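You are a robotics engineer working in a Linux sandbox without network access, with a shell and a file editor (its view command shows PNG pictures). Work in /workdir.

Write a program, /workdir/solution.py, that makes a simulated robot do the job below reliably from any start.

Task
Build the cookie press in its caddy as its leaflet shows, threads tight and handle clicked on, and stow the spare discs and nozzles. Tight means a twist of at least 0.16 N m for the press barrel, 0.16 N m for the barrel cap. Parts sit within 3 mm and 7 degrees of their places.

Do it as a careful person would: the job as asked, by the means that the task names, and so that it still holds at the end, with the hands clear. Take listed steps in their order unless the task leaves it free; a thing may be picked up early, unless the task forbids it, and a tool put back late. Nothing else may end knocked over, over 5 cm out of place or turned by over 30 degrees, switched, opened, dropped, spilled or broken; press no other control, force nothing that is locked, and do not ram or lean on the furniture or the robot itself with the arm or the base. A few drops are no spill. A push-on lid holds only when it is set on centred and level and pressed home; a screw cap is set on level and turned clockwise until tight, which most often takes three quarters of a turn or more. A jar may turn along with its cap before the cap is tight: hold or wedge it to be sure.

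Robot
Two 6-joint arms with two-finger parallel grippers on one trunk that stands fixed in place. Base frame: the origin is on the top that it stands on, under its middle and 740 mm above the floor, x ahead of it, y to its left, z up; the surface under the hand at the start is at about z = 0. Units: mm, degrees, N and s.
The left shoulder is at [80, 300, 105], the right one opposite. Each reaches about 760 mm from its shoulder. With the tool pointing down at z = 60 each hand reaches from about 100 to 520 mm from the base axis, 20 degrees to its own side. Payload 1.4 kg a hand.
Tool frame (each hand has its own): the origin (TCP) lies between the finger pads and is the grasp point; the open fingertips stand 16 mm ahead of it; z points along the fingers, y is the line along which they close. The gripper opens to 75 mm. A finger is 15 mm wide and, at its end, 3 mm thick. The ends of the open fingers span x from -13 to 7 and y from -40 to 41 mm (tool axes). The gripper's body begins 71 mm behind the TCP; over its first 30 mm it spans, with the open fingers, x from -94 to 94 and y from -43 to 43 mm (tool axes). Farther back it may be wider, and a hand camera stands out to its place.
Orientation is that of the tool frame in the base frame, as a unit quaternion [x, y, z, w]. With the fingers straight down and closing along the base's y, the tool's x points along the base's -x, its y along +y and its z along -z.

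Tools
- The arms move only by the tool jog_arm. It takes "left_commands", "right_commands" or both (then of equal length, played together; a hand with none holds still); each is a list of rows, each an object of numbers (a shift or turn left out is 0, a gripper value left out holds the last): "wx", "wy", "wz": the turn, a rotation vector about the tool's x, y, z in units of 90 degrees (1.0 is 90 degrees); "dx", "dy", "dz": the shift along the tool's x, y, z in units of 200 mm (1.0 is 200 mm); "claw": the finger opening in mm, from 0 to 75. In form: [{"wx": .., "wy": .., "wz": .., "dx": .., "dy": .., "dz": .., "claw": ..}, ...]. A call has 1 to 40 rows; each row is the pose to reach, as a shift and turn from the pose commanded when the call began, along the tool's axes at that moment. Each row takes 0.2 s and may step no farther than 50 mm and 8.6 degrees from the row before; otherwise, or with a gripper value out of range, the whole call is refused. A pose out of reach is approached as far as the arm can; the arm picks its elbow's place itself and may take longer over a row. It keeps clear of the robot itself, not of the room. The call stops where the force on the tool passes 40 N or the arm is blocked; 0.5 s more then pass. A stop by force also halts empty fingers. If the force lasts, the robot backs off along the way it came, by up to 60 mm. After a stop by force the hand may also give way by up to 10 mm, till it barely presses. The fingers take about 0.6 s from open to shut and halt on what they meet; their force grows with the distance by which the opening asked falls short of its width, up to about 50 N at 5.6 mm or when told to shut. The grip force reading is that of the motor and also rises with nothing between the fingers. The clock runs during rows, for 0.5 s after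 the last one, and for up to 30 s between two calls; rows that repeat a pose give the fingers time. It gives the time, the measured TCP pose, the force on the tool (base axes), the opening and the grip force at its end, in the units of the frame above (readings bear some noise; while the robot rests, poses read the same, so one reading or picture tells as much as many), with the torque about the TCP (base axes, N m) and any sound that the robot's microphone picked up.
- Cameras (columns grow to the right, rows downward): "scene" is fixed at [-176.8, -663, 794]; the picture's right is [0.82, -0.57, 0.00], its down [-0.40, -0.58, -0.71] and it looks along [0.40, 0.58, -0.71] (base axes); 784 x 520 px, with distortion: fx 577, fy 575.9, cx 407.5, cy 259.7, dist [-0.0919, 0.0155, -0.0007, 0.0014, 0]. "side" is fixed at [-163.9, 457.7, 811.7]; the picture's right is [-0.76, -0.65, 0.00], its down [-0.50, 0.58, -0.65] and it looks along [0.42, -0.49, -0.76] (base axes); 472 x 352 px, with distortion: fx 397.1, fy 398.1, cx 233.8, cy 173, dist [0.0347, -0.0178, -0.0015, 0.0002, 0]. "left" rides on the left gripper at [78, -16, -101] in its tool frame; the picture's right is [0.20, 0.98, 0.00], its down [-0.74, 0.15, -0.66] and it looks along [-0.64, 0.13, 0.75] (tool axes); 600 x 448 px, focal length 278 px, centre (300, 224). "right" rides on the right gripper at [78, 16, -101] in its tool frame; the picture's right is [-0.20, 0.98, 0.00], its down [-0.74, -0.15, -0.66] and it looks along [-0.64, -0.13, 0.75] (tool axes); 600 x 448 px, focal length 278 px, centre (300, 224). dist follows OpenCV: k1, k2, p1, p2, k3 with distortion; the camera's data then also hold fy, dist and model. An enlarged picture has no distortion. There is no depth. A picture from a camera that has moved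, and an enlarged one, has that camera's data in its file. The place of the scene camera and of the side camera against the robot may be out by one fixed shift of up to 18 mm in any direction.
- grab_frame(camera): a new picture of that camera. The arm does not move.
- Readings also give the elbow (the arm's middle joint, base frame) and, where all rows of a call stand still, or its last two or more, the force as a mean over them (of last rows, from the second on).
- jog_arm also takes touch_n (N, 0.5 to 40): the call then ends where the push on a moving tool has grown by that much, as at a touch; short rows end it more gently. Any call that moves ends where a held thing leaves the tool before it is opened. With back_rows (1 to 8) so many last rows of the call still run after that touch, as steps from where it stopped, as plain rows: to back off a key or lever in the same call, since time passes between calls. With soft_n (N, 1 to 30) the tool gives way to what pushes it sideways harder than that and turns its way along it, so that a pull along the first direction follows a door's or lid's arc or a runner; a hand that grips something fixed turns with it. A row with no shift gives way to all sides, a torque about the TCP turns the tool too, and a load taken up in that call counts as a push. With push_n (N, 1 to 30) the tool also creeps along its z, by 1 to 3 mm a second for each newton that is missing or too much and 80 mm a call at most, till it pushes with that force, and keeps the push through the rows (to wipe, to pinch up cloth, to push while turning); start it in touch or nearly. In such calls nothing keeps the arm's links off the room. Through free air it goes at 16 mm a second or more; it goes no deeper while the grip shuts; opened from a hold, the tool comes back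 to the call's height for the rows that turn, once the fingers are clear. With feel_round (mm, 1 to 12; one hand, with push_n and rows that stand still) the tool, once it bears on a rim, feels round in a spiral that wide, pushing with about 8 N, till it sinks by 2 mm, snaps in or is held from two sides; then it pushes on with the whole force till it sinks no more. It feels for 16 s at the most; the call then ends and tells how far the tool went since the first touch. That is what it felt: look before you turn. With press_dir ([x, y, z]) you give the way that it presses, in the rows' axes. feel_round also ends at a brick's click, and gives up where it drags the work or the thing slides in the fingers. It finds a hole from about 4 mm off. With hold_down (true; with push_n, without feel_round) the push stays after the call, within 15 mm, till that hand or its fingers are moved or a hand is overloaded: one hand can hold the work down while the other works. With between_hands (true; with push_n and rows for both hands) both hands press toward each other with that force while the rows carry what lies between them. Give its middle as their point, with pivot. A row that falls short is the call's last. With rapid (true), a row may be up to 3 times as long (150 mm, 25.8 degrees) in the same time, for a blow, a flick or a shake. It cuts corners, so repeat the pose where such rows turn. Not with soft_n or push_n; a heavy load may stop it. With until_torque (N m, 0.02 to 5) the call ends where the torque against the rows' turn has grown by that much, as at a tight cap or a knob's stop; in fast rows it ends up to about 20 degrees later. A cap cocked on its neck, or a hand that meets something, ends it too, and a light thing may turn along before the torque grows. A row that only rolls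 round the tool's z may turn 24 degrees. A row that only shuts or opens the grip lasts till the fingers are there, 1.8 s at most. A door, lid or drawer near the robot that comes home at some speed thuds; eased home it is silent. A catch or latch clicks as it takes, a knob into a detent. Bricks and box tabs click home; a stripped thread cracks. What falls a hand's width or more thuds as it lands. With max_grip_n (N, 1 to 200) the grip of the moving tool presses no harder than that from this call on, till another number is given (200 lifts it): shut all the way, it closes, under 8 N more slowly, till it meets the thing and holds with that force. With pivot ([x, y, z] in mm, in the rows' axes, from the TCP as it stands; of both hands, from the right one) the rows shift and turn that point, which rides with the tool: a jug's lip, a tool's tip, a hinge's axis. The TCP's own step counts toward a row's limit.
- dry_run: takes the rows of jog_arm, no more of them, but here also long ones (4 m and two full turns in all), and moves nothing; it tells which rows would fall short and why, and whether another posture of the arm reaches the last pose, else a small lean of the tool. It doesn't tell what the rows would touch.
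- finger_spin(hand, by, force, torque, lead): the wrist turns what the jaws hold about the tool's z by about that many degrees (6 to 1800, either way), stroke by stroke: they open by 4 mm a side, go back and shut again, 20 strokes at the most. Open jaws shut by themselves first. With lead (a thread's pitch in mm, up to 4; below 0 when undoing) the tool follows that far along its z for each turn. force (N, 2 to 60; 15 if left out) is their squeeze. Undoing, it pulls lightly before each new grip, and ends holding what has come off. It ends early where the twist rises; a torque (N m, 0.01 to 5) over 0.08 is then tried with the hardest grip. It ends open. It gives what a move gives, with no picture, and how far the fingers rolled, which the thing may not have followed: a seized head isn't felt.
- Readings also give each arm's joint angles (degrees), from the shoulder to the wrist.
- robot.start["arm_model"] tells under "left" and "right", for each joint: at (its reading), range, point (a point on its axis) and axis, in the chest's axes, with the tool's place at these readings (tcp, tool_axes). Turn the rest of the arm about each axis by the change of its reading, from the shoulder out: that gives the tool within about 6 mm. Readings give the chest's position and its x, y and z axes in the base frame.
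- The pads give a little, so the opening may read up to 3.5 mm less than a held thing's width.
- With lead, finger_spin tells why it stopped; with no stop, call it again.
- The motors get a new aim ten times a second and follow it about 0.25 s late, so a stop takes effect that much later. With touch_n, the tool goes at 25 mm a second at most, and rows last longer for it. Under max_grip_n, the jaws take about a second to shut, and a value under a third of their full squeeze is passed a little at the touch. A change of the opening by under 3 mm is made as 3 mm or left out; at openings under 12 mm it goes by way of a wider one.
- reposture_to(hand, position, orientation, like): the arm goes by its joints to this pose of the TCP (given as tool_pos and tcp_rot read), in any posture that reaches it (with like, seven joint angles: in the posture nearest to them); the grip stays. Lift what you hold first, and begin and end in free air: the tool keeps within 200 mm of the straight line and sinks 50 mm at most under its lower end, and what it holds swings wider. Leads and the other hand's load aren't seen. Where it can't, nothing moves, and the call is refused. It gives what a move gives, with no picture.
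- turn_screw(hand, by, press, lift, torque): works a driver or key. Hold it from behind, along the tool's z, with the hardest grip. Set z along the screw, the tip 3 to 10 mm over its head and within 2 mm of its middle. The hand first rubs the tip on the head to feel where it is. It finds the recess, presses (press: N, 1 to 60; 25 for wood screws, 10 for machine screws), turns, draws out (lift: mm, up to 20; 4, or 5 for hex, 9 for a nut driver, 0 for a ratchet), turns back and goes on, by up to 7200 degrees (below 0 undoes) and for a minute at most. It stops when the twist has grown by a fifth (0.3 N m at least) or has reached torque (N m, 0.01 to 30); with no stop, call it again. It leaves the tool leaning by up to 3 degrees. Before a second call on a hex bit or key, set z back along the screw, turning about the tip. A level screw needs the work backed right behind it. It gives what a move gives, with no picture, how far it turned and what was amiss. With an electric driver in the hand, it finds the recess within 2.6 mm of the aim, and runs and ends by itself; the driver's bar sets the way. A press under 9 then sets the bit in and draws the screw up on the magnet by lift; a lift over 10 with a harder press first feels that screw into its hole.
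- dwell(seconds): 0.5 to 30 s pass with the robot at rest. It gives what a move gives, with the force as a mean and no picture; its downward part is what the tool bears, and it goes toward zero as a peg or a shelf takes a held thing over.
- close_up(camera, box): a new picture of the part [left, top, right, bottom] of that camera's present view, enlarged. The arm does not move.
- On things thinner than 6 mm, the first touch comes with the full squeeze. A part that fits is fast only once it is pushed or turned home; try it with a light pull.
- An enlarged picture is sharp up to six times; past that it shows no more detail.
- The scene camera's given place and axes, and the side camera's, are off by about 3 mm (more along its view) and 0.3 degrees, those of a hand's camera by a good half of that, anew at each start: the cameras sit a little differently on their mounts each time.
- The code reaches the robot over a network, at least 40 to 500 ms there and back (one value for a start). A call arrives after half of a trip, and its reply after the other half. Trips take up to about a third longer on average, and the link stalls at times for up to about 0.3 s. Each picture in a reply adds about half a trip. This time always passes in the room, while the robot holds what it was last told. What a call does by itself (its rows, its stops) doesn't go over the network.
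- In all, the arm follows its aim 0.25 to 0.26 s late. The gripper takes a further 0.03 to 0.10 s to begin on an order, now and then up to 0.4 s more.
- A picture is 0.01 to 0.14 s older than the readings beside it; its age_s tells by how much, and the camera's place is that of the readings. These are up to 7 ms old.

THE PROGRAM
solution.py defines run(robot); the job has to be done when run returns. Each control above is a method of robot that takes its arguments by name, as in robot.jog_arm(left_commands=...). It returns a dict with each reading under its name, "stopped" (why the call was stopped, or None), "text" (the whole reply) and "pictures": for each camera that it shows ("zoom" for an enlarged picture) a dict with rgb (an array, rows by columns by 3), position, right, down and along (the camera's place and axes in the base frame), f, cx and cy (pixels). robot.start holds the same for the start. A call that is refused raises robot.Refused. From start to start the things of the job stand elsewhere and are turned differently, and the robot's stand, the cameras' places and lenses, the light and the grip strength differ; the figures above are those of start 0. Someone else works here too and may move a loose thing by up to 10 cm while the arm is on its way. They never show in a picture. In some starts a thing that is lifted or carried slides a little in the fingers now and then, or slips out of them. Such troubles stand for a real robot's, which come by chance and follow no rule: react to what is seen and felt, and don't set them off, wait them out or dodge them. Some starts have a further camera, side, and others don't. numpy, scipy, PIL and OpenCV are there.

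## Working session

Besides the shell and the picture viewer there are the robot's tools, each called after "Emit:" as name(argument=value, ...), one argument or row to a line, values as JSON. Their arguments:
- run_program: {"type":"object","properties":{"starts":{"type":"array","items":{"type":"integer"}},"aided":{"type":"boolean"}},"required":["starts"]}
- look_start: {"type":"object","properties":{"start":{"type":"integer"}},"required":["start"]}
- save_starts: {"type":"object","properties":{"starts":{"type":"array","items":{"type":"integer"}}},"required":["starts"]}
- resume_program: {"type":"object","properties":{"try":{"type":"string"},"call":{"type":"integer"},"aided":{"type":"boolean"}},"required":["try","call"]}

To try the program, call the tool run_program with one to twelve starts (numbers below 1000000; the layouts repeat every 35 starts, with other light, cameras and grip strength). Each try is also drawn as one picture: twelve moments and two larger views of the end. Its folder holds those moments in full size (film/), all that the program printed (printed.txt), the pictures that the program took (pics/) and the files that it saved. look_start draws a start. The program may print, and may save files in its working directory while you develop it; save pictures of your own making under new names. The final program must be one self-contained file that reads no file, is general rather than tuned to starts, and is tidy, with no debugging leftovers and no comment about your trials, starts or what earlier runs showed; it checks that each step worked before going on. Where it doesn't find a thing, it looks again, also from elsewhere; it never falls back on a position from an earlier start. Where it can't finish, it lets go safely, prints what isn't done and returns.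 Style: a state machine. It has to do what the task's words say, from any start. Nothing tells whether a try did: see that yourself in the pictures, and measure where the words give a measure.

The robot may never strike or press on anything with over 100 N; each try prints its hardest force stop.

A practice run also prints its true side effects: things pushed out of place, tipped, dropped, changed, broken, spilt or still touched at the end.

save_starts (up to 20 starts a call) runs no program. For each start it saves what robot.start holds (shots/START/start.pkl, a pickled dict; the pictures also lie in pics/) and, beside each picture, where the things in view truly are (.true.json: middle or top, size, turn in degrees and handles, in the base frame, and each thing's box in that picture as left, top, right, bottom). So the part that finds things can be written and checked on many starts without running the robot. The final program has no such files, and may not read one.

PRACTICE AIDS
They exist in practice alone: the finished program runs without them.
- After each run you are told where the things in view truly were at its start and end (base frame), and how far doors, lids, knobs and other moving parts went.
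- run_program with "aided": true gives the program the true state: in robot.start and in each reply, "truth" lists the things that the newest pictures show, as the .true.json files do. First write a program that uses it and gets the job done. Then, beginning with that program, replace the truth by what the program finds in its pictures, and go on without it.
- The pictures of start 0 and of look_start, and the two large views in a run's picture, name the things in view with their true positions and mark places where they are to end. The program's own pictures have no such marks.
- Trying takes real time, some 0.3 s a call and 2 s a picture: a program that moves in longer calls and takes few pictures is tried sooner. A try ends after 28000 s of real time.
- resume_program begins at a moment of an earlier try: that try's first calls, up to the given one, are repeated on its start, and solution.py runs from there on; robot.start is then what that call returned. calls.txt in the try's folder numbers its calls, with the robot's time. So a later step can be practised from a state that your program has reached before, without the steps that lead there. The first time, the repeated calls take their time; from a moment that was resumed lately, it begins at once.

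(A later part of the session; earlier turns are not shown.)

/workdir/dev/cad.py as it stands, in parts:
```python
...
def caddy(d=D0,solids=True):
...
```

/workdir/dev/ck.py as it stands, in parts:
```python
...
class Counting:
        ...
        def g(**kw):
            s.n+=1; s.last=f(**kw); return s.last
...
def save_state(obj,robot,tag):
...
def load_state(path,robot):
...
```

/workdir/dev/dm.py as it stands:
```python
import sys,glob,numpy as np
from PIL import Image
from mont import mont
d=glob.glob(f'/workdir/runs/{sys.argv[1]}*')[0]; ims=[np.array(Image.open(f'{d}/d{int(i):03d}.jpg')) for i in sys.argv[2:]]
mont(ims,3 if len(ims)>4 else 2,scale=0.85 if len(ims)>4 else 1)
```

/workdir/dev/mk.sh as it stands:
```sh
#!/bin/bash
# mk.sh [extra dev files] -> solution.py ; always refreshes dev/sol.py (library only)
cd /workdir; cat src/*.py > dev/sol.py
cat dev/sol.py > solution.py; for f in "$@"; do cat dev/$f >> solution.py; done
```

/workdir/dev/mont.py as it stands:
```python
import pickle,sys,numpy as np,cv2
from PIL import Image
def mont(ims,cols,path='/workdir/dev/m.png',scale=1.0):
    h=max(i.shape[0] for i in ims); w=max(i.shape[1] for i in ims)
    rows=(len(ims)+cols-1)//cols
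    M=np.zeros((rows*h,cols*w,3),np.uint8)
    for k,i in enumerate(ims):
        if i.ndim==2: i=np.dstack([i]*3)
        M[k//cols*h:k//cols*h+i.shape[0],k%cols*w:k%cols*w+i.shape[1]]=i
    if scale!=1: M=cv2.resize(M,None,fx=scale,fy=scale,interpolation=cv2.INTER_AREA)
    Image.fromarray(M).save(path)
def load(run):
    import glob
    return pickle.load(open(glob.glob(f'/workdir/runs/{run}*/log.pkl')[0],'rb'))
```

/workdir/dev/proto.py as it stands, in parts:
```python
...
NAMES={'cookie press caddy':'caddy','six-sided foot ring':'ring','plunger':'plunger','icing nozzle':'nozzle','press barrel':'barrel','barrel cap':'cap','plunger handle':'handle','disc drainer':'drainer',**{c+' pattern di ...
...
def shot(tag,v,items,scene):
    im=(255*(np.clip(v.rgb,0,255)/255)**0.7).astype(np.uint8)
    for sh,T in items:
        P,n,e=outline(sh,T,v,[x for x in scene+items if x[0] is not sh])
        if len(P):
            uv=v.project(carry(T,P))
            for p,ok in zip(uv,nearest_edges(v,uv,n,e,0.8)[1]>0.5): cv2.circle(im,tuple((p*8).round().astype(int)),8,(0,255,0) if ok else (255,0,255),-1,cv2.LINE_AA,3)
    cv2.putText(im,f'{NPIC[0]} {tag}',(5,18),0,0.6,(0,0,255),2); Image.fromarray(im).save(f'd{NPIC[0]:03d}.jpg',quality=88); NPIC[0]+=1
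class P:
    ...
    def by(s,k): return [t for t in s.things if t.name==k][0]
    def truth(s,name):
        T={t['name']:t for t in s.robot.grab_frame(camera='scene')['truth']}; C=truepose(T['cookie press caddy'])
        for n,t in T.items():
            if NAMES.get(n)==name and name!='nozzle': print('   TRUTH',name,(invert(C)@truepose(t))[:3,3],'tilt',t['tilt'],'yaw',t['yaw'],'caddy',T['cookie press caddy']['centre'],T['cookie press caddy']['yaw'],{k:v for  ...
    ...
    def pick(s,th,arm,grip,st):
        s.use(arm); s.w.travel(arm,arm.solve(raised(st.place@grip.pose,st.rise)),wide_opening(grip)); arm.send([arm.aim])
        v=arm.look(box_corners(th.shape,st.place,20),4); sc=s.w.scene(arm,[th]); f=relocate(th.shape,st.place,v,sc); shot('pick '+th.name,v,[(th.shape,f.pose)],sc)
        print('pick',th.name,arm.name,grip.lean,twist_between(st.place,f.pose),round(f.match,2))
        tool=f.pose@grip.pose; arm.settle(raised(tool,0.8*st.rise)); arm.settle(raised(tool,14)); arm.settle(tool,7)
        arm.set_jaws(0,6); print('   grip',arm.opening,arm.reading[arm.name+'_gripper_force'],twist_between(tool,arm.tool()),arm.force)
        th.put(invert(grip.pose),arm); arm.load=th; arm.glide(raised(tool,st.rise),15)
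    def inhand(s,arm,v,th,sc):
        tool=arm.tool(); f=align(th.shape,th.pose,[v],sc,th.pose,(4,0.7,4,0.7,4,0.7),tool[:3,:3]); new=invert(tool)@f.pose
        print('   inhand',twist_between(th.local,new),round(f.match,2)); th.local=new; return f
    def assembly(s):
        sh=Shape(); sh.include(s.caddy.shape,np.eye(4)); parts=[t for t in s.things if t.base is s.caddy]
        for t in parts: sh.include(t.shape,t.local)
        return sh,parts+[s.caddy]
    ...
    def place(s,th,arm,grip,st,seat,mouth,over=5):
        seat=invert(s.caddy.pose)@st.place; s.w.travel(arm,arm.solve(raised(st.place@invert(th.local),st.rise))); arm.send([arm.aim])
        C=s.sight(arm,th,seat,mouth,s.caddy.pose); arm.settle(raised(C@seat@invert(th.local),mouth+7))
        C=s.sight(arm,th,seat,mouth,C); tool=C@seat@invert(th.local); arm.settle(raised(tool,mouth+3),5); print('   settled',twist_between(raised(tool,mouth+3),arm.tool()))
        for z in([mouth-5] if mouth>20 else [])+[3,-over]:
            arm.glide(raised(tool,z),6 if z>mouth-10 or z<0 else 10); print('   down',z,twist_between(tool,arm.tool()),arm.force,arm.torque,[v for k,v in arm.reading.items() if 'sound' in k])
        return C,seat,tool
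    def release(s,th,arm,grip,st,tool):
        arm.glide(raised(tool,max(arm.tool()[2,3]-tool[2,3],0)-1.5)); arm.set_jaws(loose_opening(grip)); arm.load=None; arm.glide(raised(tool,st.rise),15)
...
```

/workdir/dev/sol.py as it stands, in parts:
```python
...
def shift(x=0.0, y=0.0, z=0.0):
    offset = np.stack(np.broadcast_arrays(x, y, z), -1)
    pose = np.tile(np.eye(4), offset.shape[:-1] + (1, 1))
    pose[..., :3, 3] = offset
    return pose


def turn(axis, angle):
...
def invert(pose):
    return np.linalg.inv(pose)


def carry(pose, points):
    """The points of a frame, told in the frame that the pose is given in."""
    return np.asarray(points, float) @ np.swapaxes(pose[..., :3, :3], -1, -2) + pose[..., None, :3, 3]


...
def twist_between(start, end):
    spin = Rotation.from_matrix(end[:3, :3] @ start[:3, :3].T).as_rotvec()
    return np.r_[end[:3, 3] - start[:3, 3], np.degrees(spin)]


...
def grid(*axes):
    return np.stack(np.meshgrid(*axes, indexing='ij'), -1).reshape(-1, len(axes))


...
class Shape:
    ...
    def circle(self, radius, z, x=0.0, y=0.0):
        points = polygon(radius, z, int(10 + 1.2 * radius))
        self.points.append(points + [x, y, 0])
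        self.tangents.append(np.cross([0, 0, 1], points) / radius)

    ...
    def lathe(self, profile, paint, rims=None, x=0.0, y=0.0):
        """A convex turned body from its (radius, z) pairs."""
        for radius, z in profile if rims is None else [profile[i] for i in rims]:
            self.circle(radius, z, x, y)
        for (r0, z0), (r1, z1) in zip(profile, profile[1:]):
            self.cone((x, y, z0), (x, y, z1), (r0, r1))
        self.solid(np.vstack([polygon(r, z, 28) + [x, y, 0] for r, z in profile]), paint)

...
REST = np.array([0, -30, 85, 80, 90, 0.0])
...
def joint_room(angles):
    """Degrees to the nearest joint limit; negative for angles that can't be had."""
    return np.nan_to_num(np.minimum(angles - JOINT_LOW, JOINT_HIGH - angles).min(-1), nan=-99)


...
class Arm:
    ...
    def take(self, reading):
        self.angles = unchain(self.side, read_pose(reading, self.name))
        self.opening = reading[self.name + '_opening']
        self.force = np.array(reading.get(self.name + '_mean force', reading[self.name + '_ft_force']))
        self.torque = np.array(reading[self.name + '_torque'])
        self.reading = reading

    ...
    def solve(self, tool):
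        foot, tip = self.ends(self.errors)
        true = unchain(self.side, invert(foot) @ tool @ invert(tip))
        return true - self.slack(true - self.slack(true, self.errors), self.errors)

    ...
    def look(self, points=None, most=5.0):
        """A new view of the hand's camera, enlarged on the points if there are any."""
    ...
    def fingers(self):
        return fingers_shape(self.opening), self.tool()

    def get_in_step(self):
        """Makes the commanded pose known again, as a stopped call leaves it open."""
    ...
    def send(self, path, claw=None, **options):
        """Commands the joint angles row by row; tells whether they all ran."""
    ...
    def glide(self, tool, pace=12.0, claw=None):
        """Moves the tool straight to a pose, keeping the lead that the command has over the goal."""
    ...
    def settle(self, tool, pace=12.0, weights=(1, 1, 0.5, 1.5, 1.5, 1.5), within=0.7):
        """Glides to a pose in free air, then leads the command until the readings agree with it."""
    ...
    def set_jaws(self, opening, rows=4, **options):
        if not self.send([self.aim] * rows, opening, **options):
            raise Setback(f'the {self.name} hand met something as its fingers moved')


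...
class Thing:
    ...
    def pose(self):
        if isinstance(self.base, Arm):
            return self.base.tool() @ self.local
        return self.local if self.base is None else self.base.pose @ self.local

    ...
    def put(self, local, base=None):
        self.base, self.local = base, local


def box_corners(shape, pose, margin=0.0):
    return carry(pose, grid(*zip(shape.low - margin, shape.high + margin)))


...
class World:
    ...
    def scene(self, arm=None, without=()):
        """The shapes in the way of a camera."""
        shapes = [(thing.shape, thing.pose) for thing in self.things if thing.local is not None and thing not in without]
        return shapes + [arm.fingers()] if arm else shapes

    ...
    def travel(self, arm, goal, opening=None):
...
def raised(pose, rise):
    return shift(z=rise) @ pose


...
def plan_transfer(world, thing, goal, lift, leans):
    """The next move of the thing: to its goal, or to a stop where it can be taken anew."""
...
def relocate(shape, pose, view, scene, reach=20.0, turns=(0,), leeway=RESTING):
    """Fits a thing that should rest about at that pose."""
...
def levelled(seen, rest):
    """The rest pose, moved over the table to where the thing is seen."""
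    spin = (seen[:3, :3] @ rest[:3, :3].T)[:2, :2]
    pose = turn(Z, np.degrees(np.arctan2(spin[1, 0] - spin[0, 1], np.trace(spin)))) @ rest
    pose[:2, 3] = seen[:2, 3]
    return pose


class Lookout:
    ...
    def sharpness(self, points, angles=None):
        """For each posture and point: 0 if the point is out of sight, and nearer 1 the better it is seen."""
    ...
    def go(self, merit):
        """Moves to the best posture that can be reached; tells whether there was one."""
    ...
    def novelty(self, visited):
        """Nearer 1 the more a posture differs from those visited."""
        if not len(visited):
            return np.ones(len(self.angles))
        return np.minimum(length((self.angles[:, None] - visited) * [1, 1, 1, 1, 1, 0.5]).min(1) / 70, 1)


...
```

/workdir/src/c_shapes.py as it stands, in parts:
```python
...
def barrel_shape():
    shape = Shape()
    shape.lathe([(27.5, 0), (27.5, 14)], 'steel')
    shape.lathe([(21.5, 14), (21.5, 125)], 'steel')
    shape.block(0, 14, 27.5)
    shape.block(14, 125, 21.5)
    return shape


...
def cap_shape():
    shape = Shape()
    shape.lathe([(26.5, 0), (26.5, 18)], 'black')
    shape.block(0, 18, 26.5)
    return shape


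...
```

```bash
cd /workdir; cut -c1-150 runs/013_start4/printed.txt | awk 'NR==1 || NR%3==0' | head -24
```

```text
[(np.int64(-100), 4), (np.int64(-90), 9), (np.int64(-80), 14), (np.int64(-70), 19), (np.int64(-60), 23), (np.int64(-50), 27), (np.int64(-40), 30), (np
0 -20 [ 0.1 -2.   7.  -0.9 -0.8  0.4] z 109.0 yaw 28.0 tilt 3 caddy [294.0, 6.0] -87.0 F [-0.6 -1.6  2.2] T [0.03, -0.09, 0.06] None []
0 -50 [-1.  -1.9  7.2 -0.9 -0.7  0.3] z 109.0 yaw -2.0 tilt 3 caddy [294.0, 6.0] -87.0 F [-0.7 -0.3  1. ] T [-0.02, 0.02, 0.02] None []
1 40 [ 1.4 -0.8  7.7 -0.2 -1.1  0.3] z 110.0 yaw -33.0 tilt 2 caddy [294.0, 6.0] -87.0 F [ 0.2 -0.1  2.6] T [0.07, -0.09, 0.02] None []
1 10 [ 0.9  0.   7.4 -0.  -1.3  0.4] z 110.0 yaw -63.0 tilt 1 caddy [294.0, 6.0] -87.0 F [-0.2 -0.2  3.6] T [0.12, -0.06, 0.03] None []
1 -20 [ 1.   0.2  7.6 -0.2 -1.2  0.4] z 110.0 yaw -93.0 tilt 1 caddy [294.0, 6.0] -87.0 F [-2.5  1.7  1.1] T [0.08, -0.04, 0.04] None []
1 -50 [ 1.2  0.9  7.6  0.1 -1.5  0.5] z 110.0 yaw -122.0 tilt 1 caddy [294.0, 6.0] -87.0 F [-0.7  1.3  1.1] T [0.0, -0.11, 0.09] None []
2 40 [-2.1  0.5  7.8 -0.2 -0.4  0.2] z 109.0 yaw -151.0 tilt 6 caddy [294.0, 6.0] -87.0 F [ 0.4 -1.2  4.7] T [0.16, 0.06, 0.0] None []
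2 10 [-1.2  2.6  7.5  0.4 -0.8  0.3] z 108.0 yaw 179.0 tilt 6 caddy [294.0, 6.0] -87.0 F [ 0.7 -2.2  5.9] T [0.27, 0.0, 0.07] None []
2 -20 [-0.7  4.   8.2  0.7 -1.1  0.7] z 109.0 yaw 149.0 tilt 5 caddy [294.0, 6.0] -87.0 F [-2.8  3.2  0.9] T [0.19, -0.08, 0.1] None []
2 -50 [-0.8  3.   8.4  0.6 -1.2  0.7] z 110.0 yaw 119.0 tilt 4 caddy [294.0, 6.0] -87.0 F [-1.1  0.6  2.9] T [0.16, -0.08, 0.06] None []
3 40 [-0.4 -0.3  9.2 -0.2 -0.4  0.2] z 100.0 yaw 97.0 tilt 0 caddy [294.0, 6.0] -87.0 F [-0.1  0.2  2.1] T [0.04, 0.06, 0.04] None []
3 10 [-1.3 -0.1  9.2 -0.1 -0.5  0.3] z 100.0 yaw 67.0 tilt 1 caddy [294.0, 6.0] -87.0 F [ 0.4 -1.   3. ] T [0.05, 0.07, 0.03] None []
3 -20 [-1.7  0.2  8.7 -0.2 -0.5  0.6] z 99.0 yaw 38.0 tilt 1 caddy [294.0, 6.0] -87.0 F [ 0.2 -0.7  3.8] T [0.12, 0.09, 0.04] None []
3 -50 [-2.3 -0.1  8.2 -0.2 -0.5  0.7] z 99.0 yaw 8.0 tilt 0 caddy [294.0, 6.0] -87.0 F [-1.5  1.1  1.5] T [0.02, 0.03, 0.02] None []
4 40 [-0.4 -0.1  7.5  0.1 -0.5  0.4] z 99.0 yaw -22.0 tilt 1 caddy [294.0, 6.0] -87.0 F [ 0.7 -1.1  3.6] T [0.09, 0.04, 0.01] None []
4 10 [-1.2 -0.2  7.4  0.1 -0.6  0.4] z 99.0 yaw -52.0 tilt 1 caddy [294.0, 6.0] -87.0 F [-0.1  0.7  2.1] T [0.09, 0.08, 0.08] None []
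4 -20 [-1.1 -0.2  7.4 -0.1 -0.6  0.5] z 98.0 yaw -82.0 tilt 1 caddy [294.0, 6.0] -87.0 F [ 0.6 -1.7  4.4] T [0.13, 0.05, 0.08] None []
4 -50 [-1.1 -0.3  6.7 -0.3 -0.4  0.6] z 98.0 yaw -112.0 tilt 0 caddy [294.0, 6.0] -87.0 F [-0.9  1.   2.2] T [0.09, 0.01, 0.01] None []
5 40 [-1.1  0.9  7.3  0.  -0.6  0.1] z 98.0 yaw -142.0 tilt 1 caddy [294.0, 6.0] -87.0 F [-0.2 -1.   3.3] T [0.15, 0.13, 0.07] None []
5 10 [-1.2  0.5  6.6 -0.1 -0.7  0.2] z 98.0 yaw -171.0 tilt 1 caddy [294.0, 6.0] -87.0 F [-0.3 -1.2  5.2] T [0.19, 0.06, 0.02] None []
5 -20 [-0.8 -0.1  6.3  0.1 -0.7  0.7] z 97.0 yaw 159.0 tilt 0 caddy [294.0, 6.0] -87.0 F [ 0.8 -0.8  3.3] T [0.1, -0.01, 0.05] None []
5 -50 [-0.6  0.   6.  -0.4 -0.5  0.6] z 97.0 yaw 129.0 tilt 0 caddy [294.0, 6.0] -87.0 F [-2.5  2.1  2.6] T [0.07, -0.07, 0.05] None []
```

View /workdir/runs/013_start4/film.png

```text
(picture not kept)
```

```bash
cd /workdir; head -3 runs/013_start4/calls.txt; tail -3 runs/013_start4/calls.txt; 
cat > dev/x4.py <<'EOF'
def tr(s,arm,name,extra=''):
    T={t['name']:t for t in s.robot.grab_frame(camera='scene')['truth']}; C=T['cookie press caddy']
    t=[t for n,t in T.items() if NAMES.get(n)==name][0]
    print(extra,'z',t['centre'][2],'yaw',t['yaw'],'ring',T.get('six-sided foot ring',{}).get('yaw'),'cad',C['centre'][:2],C['yaw'],'F',arm.force,'Tz',np.round(arm.torque,2)[2],arm.reading['stopped'] or '',[v for k,v in arm.reading.items() if 'sound' in k] or '')
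def run(robot):
    robot=Counting(robot); s=load_state('/workdir/runs/012*/ck_160_*',robot)
    p,C,seat,tool=s.tmp; arm=p.arm; th=s.by('barrel'); ax=(C@seat)[:3,3]; arm.take(robot.start); arm.get_in_step()
    about=lambda a:shift(*ax)@turn(Z,a)@shift(*-ax)
    hi,lo=60,-60; a=60; n=0
    for stroke in range(3):
        while a>lo:
            a-=5; dz=arm.tool()[2,3]-tool[2,3]
            path=arm.solve(np.array([about(a+k)@raised(tool,dz-6) for k in (0,0,0)]))
            good=arm.send(path); arm.goal=arm.aim
            e=twist_between(about(a)@tool,arm.tool())
            if a%20==0 or e[5]>1.2: tr(s,arm,'barrel',f'{stroke} {a} {e[[2,5]]}')
            n+=e[5]>1.5
            if not good or n>14: print(arm.reading['text']); return
        arm.glide(about(a)@raised(tool,dz)); arm.set_jaws(56)
        path=arm.solve(np.array([about(k)@raised(tool,dz) for k in (*np.arange(a,hi,6),hi,hi)])); arm.send(path); arm.goal=arm.aim; a=hi
        arm.set_jaws(0,6)
EOF
dev/mk.sh ck.py proto.py x4.py
```

```text
1 1.2 s reposture_to
2 2.2 s jog_arm
3 4.8 s jog_arm
314 377.5 s jog_arm
315 382.5 s jog_arm
316 384.5 s jog_arm
```

Emit:
resume_program(
  try="013_start4",
  call=316,
  aided=true,
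)

```text
start 4: the program ran to its end; ended at 470 s after 84 calls; force stops 0; side effects: press barrel is still touched; picture: runs/014_start4/film.png
truly, at the start (base frame, mm): cookie press caddy middle [294.0, 6.0, 14.0], turned -87.0 degrees; six-sided foot ring middle [140.0, 41.0, 14.0], turned -119.0 degrees; red pattern disc middle [350.0, 259.0, 18.0], turned -90.0 degrees; green pattern disc middle [445.0, 227.0, 26.0], turned -90.0 degrees; blue pattern disc middle [399.0, 287.0, 26.0], turned -90.0 degrees; yellow pattern disc middle [400.0, 227.0, 26.0], turned -90.0 degrees; purple pattern disc middle [444.0, 287.0, 26.0], turned -90.0 degrees; plunger middle [412.0, -255.0, 80.0], turned 55.0 degrees; icing nozzle middle [200.0, 396.0, 20.0], turned -176.0 degrees; icing nozzle middle [346.0, 360.0, 20.0], turned -57.0 degrees; icing nozzle middle [401.0, 116.0, 20.0], turned -39.0 degrees; icing nozzle middle [380.0, -35.0, 20.0], turned -82.0 degrees; press barrel middle [446.0, -160.0, 25.0], turned 179.0 degrees; barrel cap middle [173.0, -106.0, 9.0], turned 86.0 degrees; plunger handle middle [172.0, -227.0, 14.0], turned -172.0 degrees; disc drainer middle [395.0, 259.0, 10.0], turned -90.0 degrees
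truly, at the end (base frame, mm): cookie press caddy middle [297.0, 10.0, 14.0], turned -100.0 degrees; six-sided foot ring middle [297.0, 10.0, 28.0], turned 138.0 degrees; green pattern disc middle [445.0, 227.0, 26.0], turned -90.0 degrees; blue pattern disc middle [399.0, 287.0, 26.0], turned -90.0 degrees; yellow pattern disc middle [400.0, 227.0, 26.0], turned -90.0 degrees; purple pattern disc middle [444.0, 287.0, 26.0], turned -90.0 degrees; plunger middle [412.0, -255.0, 80.0], turned 55.0 degrees; icing nozzle middle [200.0, 396.0, 20.0], turned -176.0 degrees; icing nozzle middle [346.0, 360.0, 20.0], turned -57.0 degrees; icing nozzle middle [401.0, 116.0, 20.0], turned -39.0 degrees; icing nozzle middle [380.0, -35.0, 20.0], turned -82.0 degrees; press barrel middle [297.0, 11.0, 95.0], turned -88.0 degrees; barrel cap middle [173.0, -106.0, 9.0], turned 86.0 degrees; plunger handle middle [172.0, -227.0, 14.0], turned -172.0 degrees; disc drainer middle [395.0, 259.0, 10.0], turned -90.0 degrees; cookie press leaflet middle [619.0, -20.0, 133.0], turned -90.0 degrees
.0, 6.0] -87.0 F [-0.4  0.3  1.5] Tz 0.1  
1 20 [5.5 0.2] z 96.0 yaw -40.0 ring 151.0 cad [294.0, 6.0] -87.0 F [ 0.2 -1.1  3. ] Tz 0.03  
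1 0 [5.3 1.2] z 96.0 yaw -59.0 ring 151.0 cad [294.0, 6.0] -87.0 F [-1.2  0.1  1.4] Tz 0.18  
1 -5 [5.4 1.6] z 96.0 yaw -63.0 ring 151.0 cad [294.0, 6.0] -87.0 F [-0.5 -0.8  1.4] Tz 0.22  
1 -10 [5.6 1.9] z 95.0 yaw -68.0 ring 151.0 cad [294.0, 6.0] -87.0 F [ 0.7 -1.9  3.9] Tz 0.26  
1 -15 [5.1 1.7] z 95.0 yaw -73.0 ring 151.0 cad [294.0, 6.0] -87.0 F [-1.8  0.3  1.5] Tz 0.29  
1 -20 [5.1 2.8] z 95.0 yaw -75.0 ring 151.0 cad [294.0, 6.0] -87.0 F [-2.5  1.3  1.3] Tz 0.47  
1 -25 [5.4 6.1] z 96.0 yaw -76.0 ring 150.0 cad [294.0, 6.0] -87.0 F [-3.3  0.   1.9] Tz 1.03  
1 -30 [5.2 7.8] z 96.0 yaw -78.0 ring 148.0 cad [295.0, 7.0] -89.0 F [-3.5  0.2  1.7] Tz 1.25  
1 -35 [5.5 7.6] z 96.0 yaw -82.0 ring 144.0 cad [297.0, 8.0] -94.0 F [-3.4  0.9  1.2] Tz 1.29  
1 -40 [5.5 7.8] z 96.0 yaw -85.0 ring 141.0 cad [297.0, 9.0] -97.0 F [-2.7  0.2  1.5] Tz 1.32  
1 -45 [5.6 7.4] z 96.0 yaw -87.0 ring 139.0 cad [297.0, 10.0] -99.0 F [-2.8  0.1  1. ] Tz 1.22  
1 -50 [5.7 6.1] z 96.0 yaw -87.0 ring 139.0 cad [297.0, 10.0] -99.0 F [-1.8 -0.   1. ] Tz 0.93  
1 -55 [5.7 3.8] z 96.0 yaw -87.0 ring 139.0 cad [297.0, 10.0] -99.0 F [-2.6  0.8  0.6] Tz 0.64  
1 -60 [5.4 2. ] z 96.0 yaw -87.0 ring 139.0 cad [297.0, 10.0] -99.0 F [-0.9 -0.4  2.1] Tz 0.31  
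2 55 [6.6 3.6] z 96.0 yaw -87.0 ring 139.0 cad [297.0, 10.0] -99.0 F [ 0.3 -3.   3.5] Tz 0.87  
2 50 [6.1 6.1] z 95.0 yaw -88.0 ring 138.0 cad [297.0, 10.0] -99.0 F [-1.5 -1.4  3.4] Tz 1.18  
2 45 [6.3 7.2] z 95.0 yaw -88.0 ring 138.0 cad [297.0, 10.0] -100.0 F [-1.  -2.3  5.2] Tz 1.36  
time_s: 470.1
left_tool_pos: [286.6, 9.7, 127.7]
left_tcp_rot: [-0.092, 0.98, -0.008, 0.174]
left_ft_force: [-1.9, -0.2, 5.1]
left_mean force: [-0.97, -2.26, 5.18]
left_torque: [0.21, 0.16, 1.36]
left_opening: 41.6
left_gripper_force: 57.2
left_joint angles: [53.6, 14.8, 0.0, 86.5, 67.2, 106.6, 62.6]
left_elbow: [112.0, 229.9, 359.9]
right_tool_pos: [252.8, -299.5, 321.8]
right_tcp_rot: [0.0, 0.924, -0.001, 0.383]
right_ft_force: [0.8, 0.6, -0.4]
right_mean force: [-0.44, 0.13, -0.1]
right_torque: [0.0, 0.06, 0.02]
right_opening: 74.9
right_gripper_force: 0.0
right_joint angles: [0.3, -30.1, 0.0, 85.2, 79.9, 90.2, 0.2]
right_elbow: [-52.9, -300.9, 333.0]
left joints allow a turn about the tool's z of: [180.0, -60.0]
chest position: [0.1, 0.0, 105.0]
chest axes: [[1.0, 0.0, 0.0], [0.0, 1.0, 0.0], [0.0, 0.0, 1.0]]
```

```bash
cd /workdir
ls runs/012_start4/pics | head -60 | tr '\n' ' '; cd dev; python dm.py 012 0 1 2 3 4 12; cat parts.py | head -40
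```

```text
000_left.json 000_left.png 000_right.json 000_right.png 000_scene.json 000_scene.png 000_side.json 000_side.png 014_zoom.json 014_zoom.png 018_zoom.json 018_zoom.png 022_zoom.json 022_zoom.png 026_zoom.json 026_zoom.png 029_zoom.json 029_zoom.png 034_zoom.json 034_zoom.png 038_zoom.json 038_zoom.png 042_zoom.json 042_zoom.png 046_zoom.json 046_zoom.png 049_zoom.json 049_zoom.png 055_zoom.json 055_zoom.png 070_zoom.json 070_zoom.png 076_zoom.json 076_zoom.png 089_zoom.json 089_zoom.png 090_scene.json 090_scene.png 093_zoom.json 093_zoom.png 111_zoom.json 111_zoom.png 114_zoom.json 114_zoom.png 127_zoom.json 127_zoom.png 128_scene.json 128_scene.png 132_zoom.json 132_zoom.png 149_zoom.json 149_zoom.png 161_zoom.json 161_zoom.png 177_zoom.json 177_zoom.png 182_zoom.json 182_zoom.png 194_zoom.json 194_zoom.png from vis import *
from mont import *
from dims import refine
def G(d): return type('D',(),d)
def lathe(s,prof,paint,solids,n=24,nr=5,rings=None):
    for i,(r,z) in enumerate(prof):
        if rings is None or i in rings: s.circle(r,z,n)
    for (r0,z0),(r1,z1) in zip(prof,prof[1:]): s.rod([0,0,z0],[0,0,z1],r0,r1,nr)
    if solids: s.drum(prof,paint,n=36)
def rect(x,y,a,b,z): return np.array([[x-a,y-b,z],[x+a,y-b,z],[x+a,y+b,z],[x-a,y+b,z]])
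def hexa(r,z): a=np.radians(30+60*np.arange(6)); return np.c_[r/np.cos(np.pi/6)*np.cos(a),r/np.cos(np.pi/6)*np.sin(a),np.full(6,z)]
def nozzle(d,so=True):
    g=G(d); s=Shape(); lathe(s,[(g.r0,0),(g.r1,g.z1),(g.r2,40)],'steel',so,nr=10); s.circle(g.rh,40,12); return s
def ring(d,so=True):
    g=G(d); s=Shape(); a,b=hexa(g.a,0),hexa(g.a,g.z1); s.loop(a,(7,)); s.loop(b,(7,))
    for p,q in zip(a,b): s.line(p,q,4)
    if so: s.solid(np.vstack([a,b]),'steel')
    lathe(s,[(g.rn,g.z1),(g.rn,28)],'steel',so,36,3); s.circle(g.rr,28,36); return s
def cap(d,so=True):
    g=G(d); s=Shape(); lathe(s,[(g.r,0),(g.r,g.h)],'steel',so,48); s.circle(g.rh,g.h,24); return s
def handle(d,so=True):
    g=G(d); s=Shape(); lathe(s,[(g.rs,0),(g.rs,g.z1)],'red',so,rings=[0]); f=g.f
    lathe(s,[(g.r,g.z1)]+[(g.r-f+f*np.cos(a),27-f+f*np.sin(a)) for a in np.radians([0,30,60,90])],'red',so,48,2); return s
def plunger(d,so=True):
    g=G(d); s=Shape(); lathe(s,[(g.r,0),(g.r,g.h)],'white',so,36,2); lathe(s,[(g.rr,g.h),(g.rr,160-g.c)],'steel',so,16,30); s.circle(g.rr-g.c,160,12); return s
def barrel(d,so=True):
    g=G(d); s=Shape(); lathe(s,[(g.rc,0),(g.rc,g.zc)],'steel',so,40,4); lathe(s,[(g.r,g.zc),(g.r,125)],'steel',so,40,25); s.circle(g.ri,125,30); s.circle(g.rci,0,30); return s
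def drainer(d,so=True):
    g=G(d); s=Shape(); r=1.5;V=rect(0,0,62-r,75-r,g.b-r)
    for i in range(4): s.rod(V[i],V[(i+1)%4],r,r,20)
    if so: s.solid(np.vstack([rect(0,0,62,75,0),rect(0,0,62,75,g.b-1),rect(0,0,61,74,g.b)]),'steel')
    for x,y,c in((g.x1,g.y0,'yellow'),(g.x1,g.y1,'green'),(g.x0,g.y0,'blue'),(g.x0,g.y1,'purple')):
        a,b=rect(x,y,g.sl,g.sw,g.b),rect(x,y,g.sl,g.sw,20); s.loop(a,(8,2)); s.loop(b,(8,2))
        if so: s.solid(np.vstack([a,b]),'steel')
        t=np.arange(32)*np.pi/16; V=[np.c_[x+20*np.cos(t),np.full(32,y+k*2),g.zd+20*np.sin(t)] for k in(-1,1)]
        for v in V: s.P.append(v); s.T.append(np.c_[-np.sin(t),0*t,np.cos(t)])
        if so: s.solid(np.vstack(V),c)
    s.circle(20,16,36,(g.rx,g.ry)); s.circle(20,20,36,(g.rx,g.ry))
    if so: s.drum([(20,16),(20,20)],'red',(g.rx,g.ry))
    return s
```

View /workdir/dev/m.png

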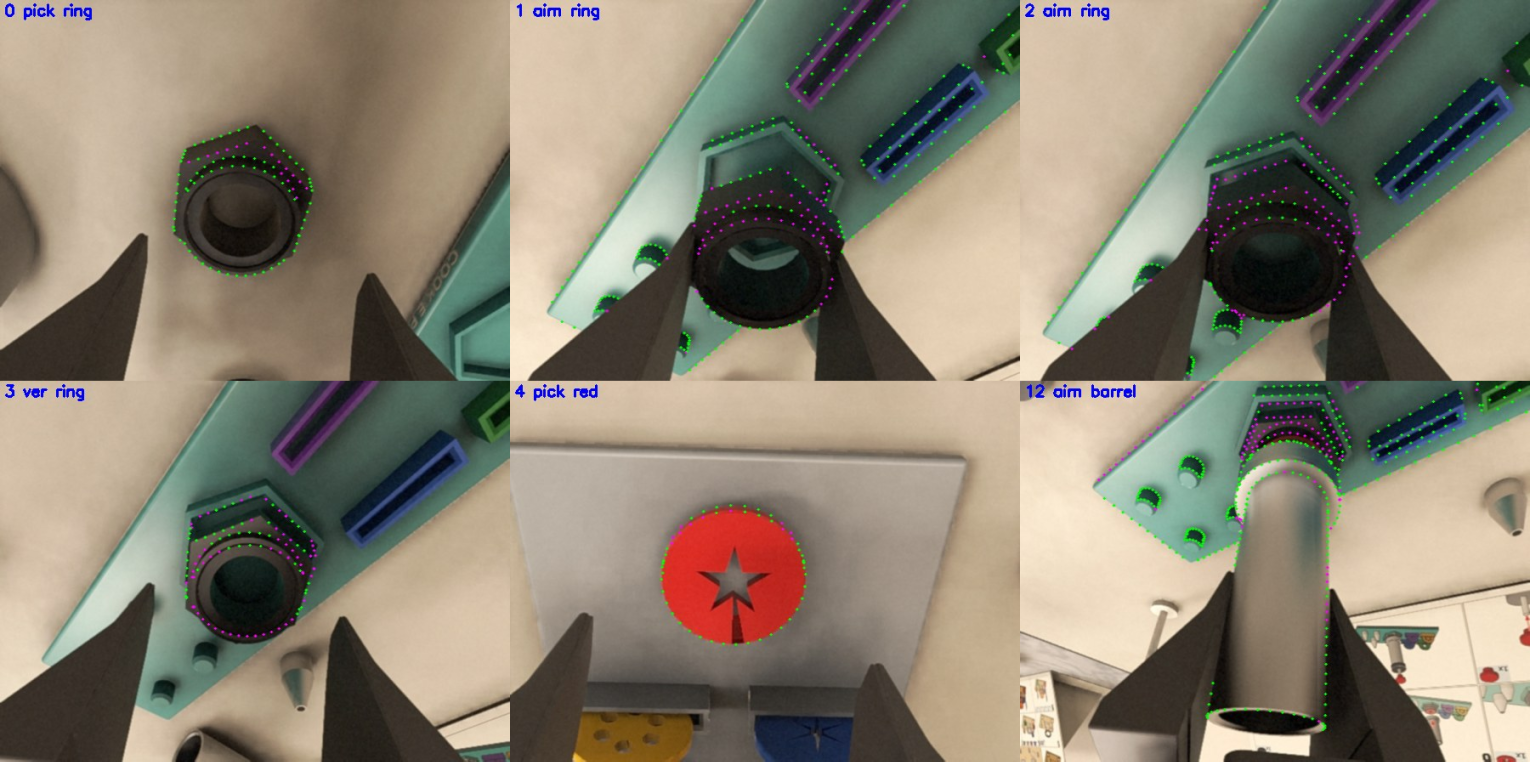

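```bash
cd /workdir; tail -1 runs/014_start4/calls.txt; python - <<'EOF'
import re
p='src/c_shapes.py'; s=open(p).read()
s=s.replace("""    shape.lathe([(21.5, 14), (21.5, 125)], 'steel')
""","""    shape.lathe([(21.5, 14), (21.5, 125)], 'steel')
    shape.circle(18.5, 125)
""").replace("""    shape.lathe([(26.5, 0), (26.5, 18)], 'black')
""","""    shape.lathe([(26.5, 0), (26.5, 18)], 'black')
""")
open(p,'w').write(s)
EOF
cat > dev/x5.py <<'EOF'
def run(robot):
    robot=Counting(robot); s=load_state('/workdir/runs/012*/ck_160_*',robot); robot.n=400
    p,C,seat,tool=s.tmp; arm=p.arm; th=s.by('barrel'); arm.take(robot.start); arm.get_in_step(); arm.set_jaws(60); arm.load=None
    arm.glide(raised(arm.tool(),70),15); th.put(shift(z=33),s.caddy); s.caddy.put(shift(3,4)@s.caddy.pose@turn(Z,-13))
    s.w.travel(arm,REST)
    th=s.by('plunger'); seat=shift(z=43); p=plan_transfer(s.w,th,s.caddy.pose@seat,135,(-60,60)); print(p.arm.name,p.grip.lean,p.final,p.cost); arm=p.arm
    other=[a for a in s.arms if a is not arm][0]; L=s.look[arm]; sh,parts=s.assembly()
    pts=carry(s.caddy.pose,np.vstack([grid([-60,60],[-45,45],[14]),grid([0],[0],[158]*4)])); seen=[]
    for k in range(3):
        L.go(L.sharpness(pts).mean(1)**2*L.novelty(seen)); seen.append(arm.angles); v=arm.look(pts); f=relocate(sh,s.caddy.pose,v,[arm.fingers()],15,leeway=(4,4,2,.6,.6,2.5)); shot('asm',v,[(sh,f.pose)],[arm.fingers()])
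        print('asm',twist_between(s.caddy.pose,f.pose),f.match); s.caddy.put(levelled(f.pose,s.caddy.pose))
    v=arm.look(carry(s.caddy.pose,grid([-25,25],[-25,25],[158])),6); shot('top',v,[(sh,f.pose)],[])
    p=plan_transfer(s.w,th,s.caddy.pose@seat,135,(-60,60)); s.pick(th,arm,p.grip,p.source); st=p.target
    s.w.travel(arm,arm.solve(raised(st.place@invert(th.local),st.rise))); arm.settle(raised(st.place@invert(th.local),125))
    v=arm.look(); g=s.inhand(arm,v,th,[arm.fingers()]); shot('held',v,[(th.shape,g.pose),(sh,s.caddy.pose)],[arm.fingers()])
    arm.settle(raised(st.place@invert(th.local),125))
    L=s.look[other]; pts=carry(s.caddy.pose,grid([-30,30],[-30,30],[120,200])); L.go(L.sharpness(pts).mean(1)); v=other.look(pts)
    f=relocate(sh,s.caddy.pose,v,[(th.shape,th.pose)],10,leeway=(4,4,2,.3,.3,.5)); g=relocate(th.shape,th.pose,v,[(sh,f.pose)],10,leeway=(3,3,1,.5,.5,.5)); shot('other',v,[(th.shape,g.pose),(sh,f.pose)],[])
    print('other sees',(invert(f.pose)@g.pose)[:3,3],f.match,g.match,'believed',(invert(s.caddy.pose)@th.pose)[:3,3]); s.truth('plunger')
    s.tmp=p; save_state(s,robot,'plhover')
    tool=st.place@invert(th.local)
    for z in (118,108,90,60,30,8,-5):
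        arm.glide(raised(tool,z),6 if z>100 else 10); print('   down',z,twist_between(tool,arm.tool()),arm.force,arm.torque,[v for k,v in arm.reading.items() if 'sound' in k])
        if arm.tool()[2,3]-tool[2,3]>z+12: print('blocked'); break
    s.truth('plunger')
    s.release(th,arm,p.grip,st._replace(rise=60),tool); th.put(seat,s.caddy); s.truth('plunger'); save_state(s,robot,'plin')
EOF
dev/mk.sh ck.py proto.py x5.py
```

```text
400 470.2 s grab_frame
```

Emit:
resume_program(
  try="014_start4",
  call=400,
  aided=true,
)

```text
start 4: the program ran to its end; ended at 549 s after 51 calls; force stops 0; side effects: none; picture: runs/015_start4/film.png
truly, at the start (base frame, mm): cookie press caddy middle [294.0, 6.0, 14.0], turned -87.0 degrees; six-sided foot ring middle [140.0, 41.0, 14.0], turned -119.0 degrees; red pattern disc middle [350.0, 259.0, 18.0], turned -90.0 degrees; green pattern disc middle [445.0, 227.0, 26.0], turned -90.0 degrees; blue pattern disc middle [399.0, 287.0, 26.0], turned -90.0 degrees; yellow pattern disc middle [400.0, 227.0, 26.0], turned -90.0 degrees; purple pattern disc middle [444.0, 287.0, 26.0], turned -90.0 degrees; plunger middle [412.0, -255.0, 80.0], turned 55.0 degrees; icing nozzle middle [200.0, 396.0, 20.0], turned -176.0 degrees; icing nozzle middle [346.0, 360.0, 20.0], turned -57.0 degrees; icing nozzle middle [401.0, 116.0, 20.0], turned -39.0 degrees; icing nozzle middle [380.0, -35.0, 20.0], turned -82.0 degrees; press barrel middle [446.0, -160.0, 25.0], turned 179.0 degrees; barrel cap middle [173.0, -106.0, 9.0], turned 86.0 degrees; plunger handle middle [172.0, -227.0, 14.0], turned -172.0 degrees; disc drainer middle [395.0, 259.0, 10.0], turned -90.0 degrees
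truly, at the end (base frame, mm): cookie press caddy middle [297.0, 10.0, 14.0], turned -100.0 degrees; six-sided foot ring middle [297.0, 10.0, 28.0], turned 139.0 degrees; green pattern disc middle [445.0, 227.0, 26.0], turned -90.0 degrees; blue pattern disc middle [399.0, 287.0, 26.0], turned -90.0 degrees; yellow pattern disc middle [400.0, 227.0, 26.0], turned -90.0 degrees; purple pattern disc middle [444.0, 287.0, 26.0], turned -90.0 degrees; plunger middle [297.0, 10.0, 123.0], turned 94.0 degrees; icing nozzle middle [200.0, 396.0, 20.0], turned -176.0 degrees; icing nozzle middle [346.0, 360.0, 20.0], turned -57.0 degrees; icing nozzle middle [401.0, 116.0, 20.0], turned -39.0 degrees; icing nozzle middle [380.0, -35.0, 20.0], turned -82.0 degrees; press barrel middle [297.0, 10.0, 95.0], turned -87.0 degrees; barrel cap middle [173.0, -106.0, 9.0], turned 86.0 degrees; plunger handle middle [172.0, -227.0, 14.0], turned -172.0 degrees; disc drainer middle [395.0, 259.0, 10.0], turned -90.0 degrees; cookie press leaflet middle [619.0, -20.0, 133.0], turned -90.0 degrees
right 40 True 28.025333355134677
asm [-1.4  0.3  0.9  0.  -0.   0.2] 0.6073199925296632
asm [ 0.7 -0.6 -0.2  0.1  0.1  0.1] 0.6991677970793858
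asm [ 1.3 -1.  -0.6  0.   0.1 -0.3] 0.6637668358811153
pick plunger right 40 [-9.8 -3.1  1.2 -0.  -0.1  0. ] 0.84
   grip 8.8 57.3 [-0.1 -0.   0.6  0.3 -0.1  0.1] [-1.1  0.1 -0.3]
   inhand [ 1.8 -0.1  0.6 -0.2  1.9  0.2] 0.83
other sees [ -0.1   0.8 169.2] 0.728878157580986 0.8475030249682811 believed [ -0.5   0.2 167.2]
   TRUTH plunger [  4.9   0.  167. ] tilt 2 yaw 94.0 caddy [297.0, 10.0, 14.0] -100.0 {}
CHECKPOINT plhover call 439
   down 118 [  0.8   0.9 116.4  -0.2   0.1   0.1] [1.2 1.1 0.4] [ 0.  0. -0.] []
   down 108 [  0.5   0.5 105.8  -0.2   0.2   0.1] [0.7 0.6 1.5] [-0.  0. -0.] []
   down 90 [ 0.8  0.8 89.3 -0.2  0.2  0.1] [1.1 1.  0.6] [-0.  0.  0.] []
   down 60 [ 1.3  0.3 59.2 -0.2  0.1 -0. ] [-0.9 -0.7 -1.8] [ 0. -0. -0.] []
   down 30 [ 0.8  0.3 29.1 -0.2  0.1  0.1] [-0.1  0.   0.7] [ 0.  0. -0.] []
   down 8 [ 0.6  0.7  5.4 -0.2  0.2  0.1] [0.4 1.1 0.2] [-0. -0. -0.] []
   down -5 [-0.7 -0.5  0.2  0.3 -0.3  0.1] [-1.   0.3  2.9] [-0.2  0.2  0. ] []
   TRUTH plunger [ 4.9  0.  43. ] tilt 2 yaw 94.0 caddy [297.0, 10.0, 14.0] -100.0 {}
   TRUTH plunger [ 0.  0. 43.] tilt 0 yaw 94.0 caddy [297.0, 10.0, 14.0] -100.0 {}
CHECKPOINT plin call 451
```

```bash
cd /workdir/dev; python dm.py 015 0 1 3 4 5 6
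cat > x6.py <<'EOF'
def tr(s,arm,name,extra=''):
    T={t['name']:t for t in s.robot.grab_frame(camera='scene')['truth']}; C=T['cookie press caddy']
    t=([t for n,t in T.items() if NAMES.get(n)==name]+[dict(centre=0,yaw=0,tilt=0)])[0]
    print(extra,t['centre'],'yaw',t['yaw'],'tilt',t['tilt'],'cad',C['centre'][:2],C['yaw'],'F',arm.force,'Tz',np.round(arm.torque,2)[2],arm.reading['stopped'] or '',[v for k,v in arm.reading.items() if 'sound' in k] or '')
def run(robot):
    robot=Counting(robot); s=load_state('/workdir/runs/015*/ck_451_*',robot)
    th=s.by('cap'); seat=shift(z=152); p=plan_transfer(s.w,th,s.caddy.pose@seat,75,(-60,60)); print(p.arm.name,p.grip.lean,p.final,p.cost); arm=p.arm
    s.pick(th,arm,p.grip,p.source); st=p.target; seat=invert(s.caddy.pose)@st.place
    s.w.travel(arm,arm.solve(raised(st.place@invert(th.local),st.rise))); arm.send([arm.aim])
    sh,parts=s.assembly(); C=s.caddy.pose
    v=arm.look(np.vstack([box_corners(th.shape,th.pose,8),carry(C,grid([-40,40],[-40,40],[20]))])); f=relocate(sh,C,v,s.w.scene(arm,parts),12,leeway=(4,4,2,.6,.6,1.5)); C=f.pose
    print('caddy',twist_between(s.caddy.pose,C),f.match); g=s.inhand(arm,v,th,[(sh,C),arm.fingers()]); shot('aim',v,[(sh,C),(th.shape,g.pose)],[arm.fingers()])
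    tool=C@seat@invert(th.local); arm.settle(raised(tool,57)); tr(s,arm,'cap','hover')
    for z in (44,30,12,0,-8):
        arm.glide(raised(tool,z),6); tr(s,arm,'cap',f'down {z} {twist_between(tool,arm.tool())}')
        if arm.tool()[2,3]-tool[2,3]>z+12: print('blocked'); return
    s.tmp=p,C,seat,tool; save_state(s,robot,'capheld')
    ax=(C@seat)[:3,3]; about=lambda a:shift(*ax)@turn(Z,a)@shift(*-ax)
    A=np.arange(-90,91,10); ok=[a for a in A if joint_room(arm.solve(about(a)@tool))>3]; hi,lo=max(ok),min(ok); print(hi,lo); a=0
    for stroke in range(9):
        dz=arm.tool()[2,3]-tool[2,3]
        path=arm.solve(np.array([about(k)@raised(tool,dz-7) for k in np.linspace(a,lo,2+int((a-lo)/4))]))
        good=arm.send(path,until_torque=0.35); arm.goal=arm.aim
        tr(s,arm,'cap',f'{stroke} {twist_between(about(lo)@tool,arm.tool())}')
        if not good: print(arm.reading['text'][:300]); break
        dz=arm.tool()[2,3]-tool[2,3]
        arm.glide(about(lo)@raised(tool,dz)); arm.set_jaws(64)
        path=arm.solve(np.array([about(k)@raised(tool,dz) for k in (*np.arange(lo,hi,6),hi,hi)])); arm.send(path); arm.goal=arm.aim; a=hi
        arm.set_jaws(0,6)
    arm.get_in_step(); tr(s,arm,'cap','instep'); arm.set_jaws(66); arm.load=None; arm.glide(raised(arm.tool(),65)); tr(s,arm,'cap','done'); th.put(shift(z=146),s.caddy); save_state(s,robot,'capon')
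EOF
./mk.sh ck.py proto.py x6.py
```

```text
(no output)
```

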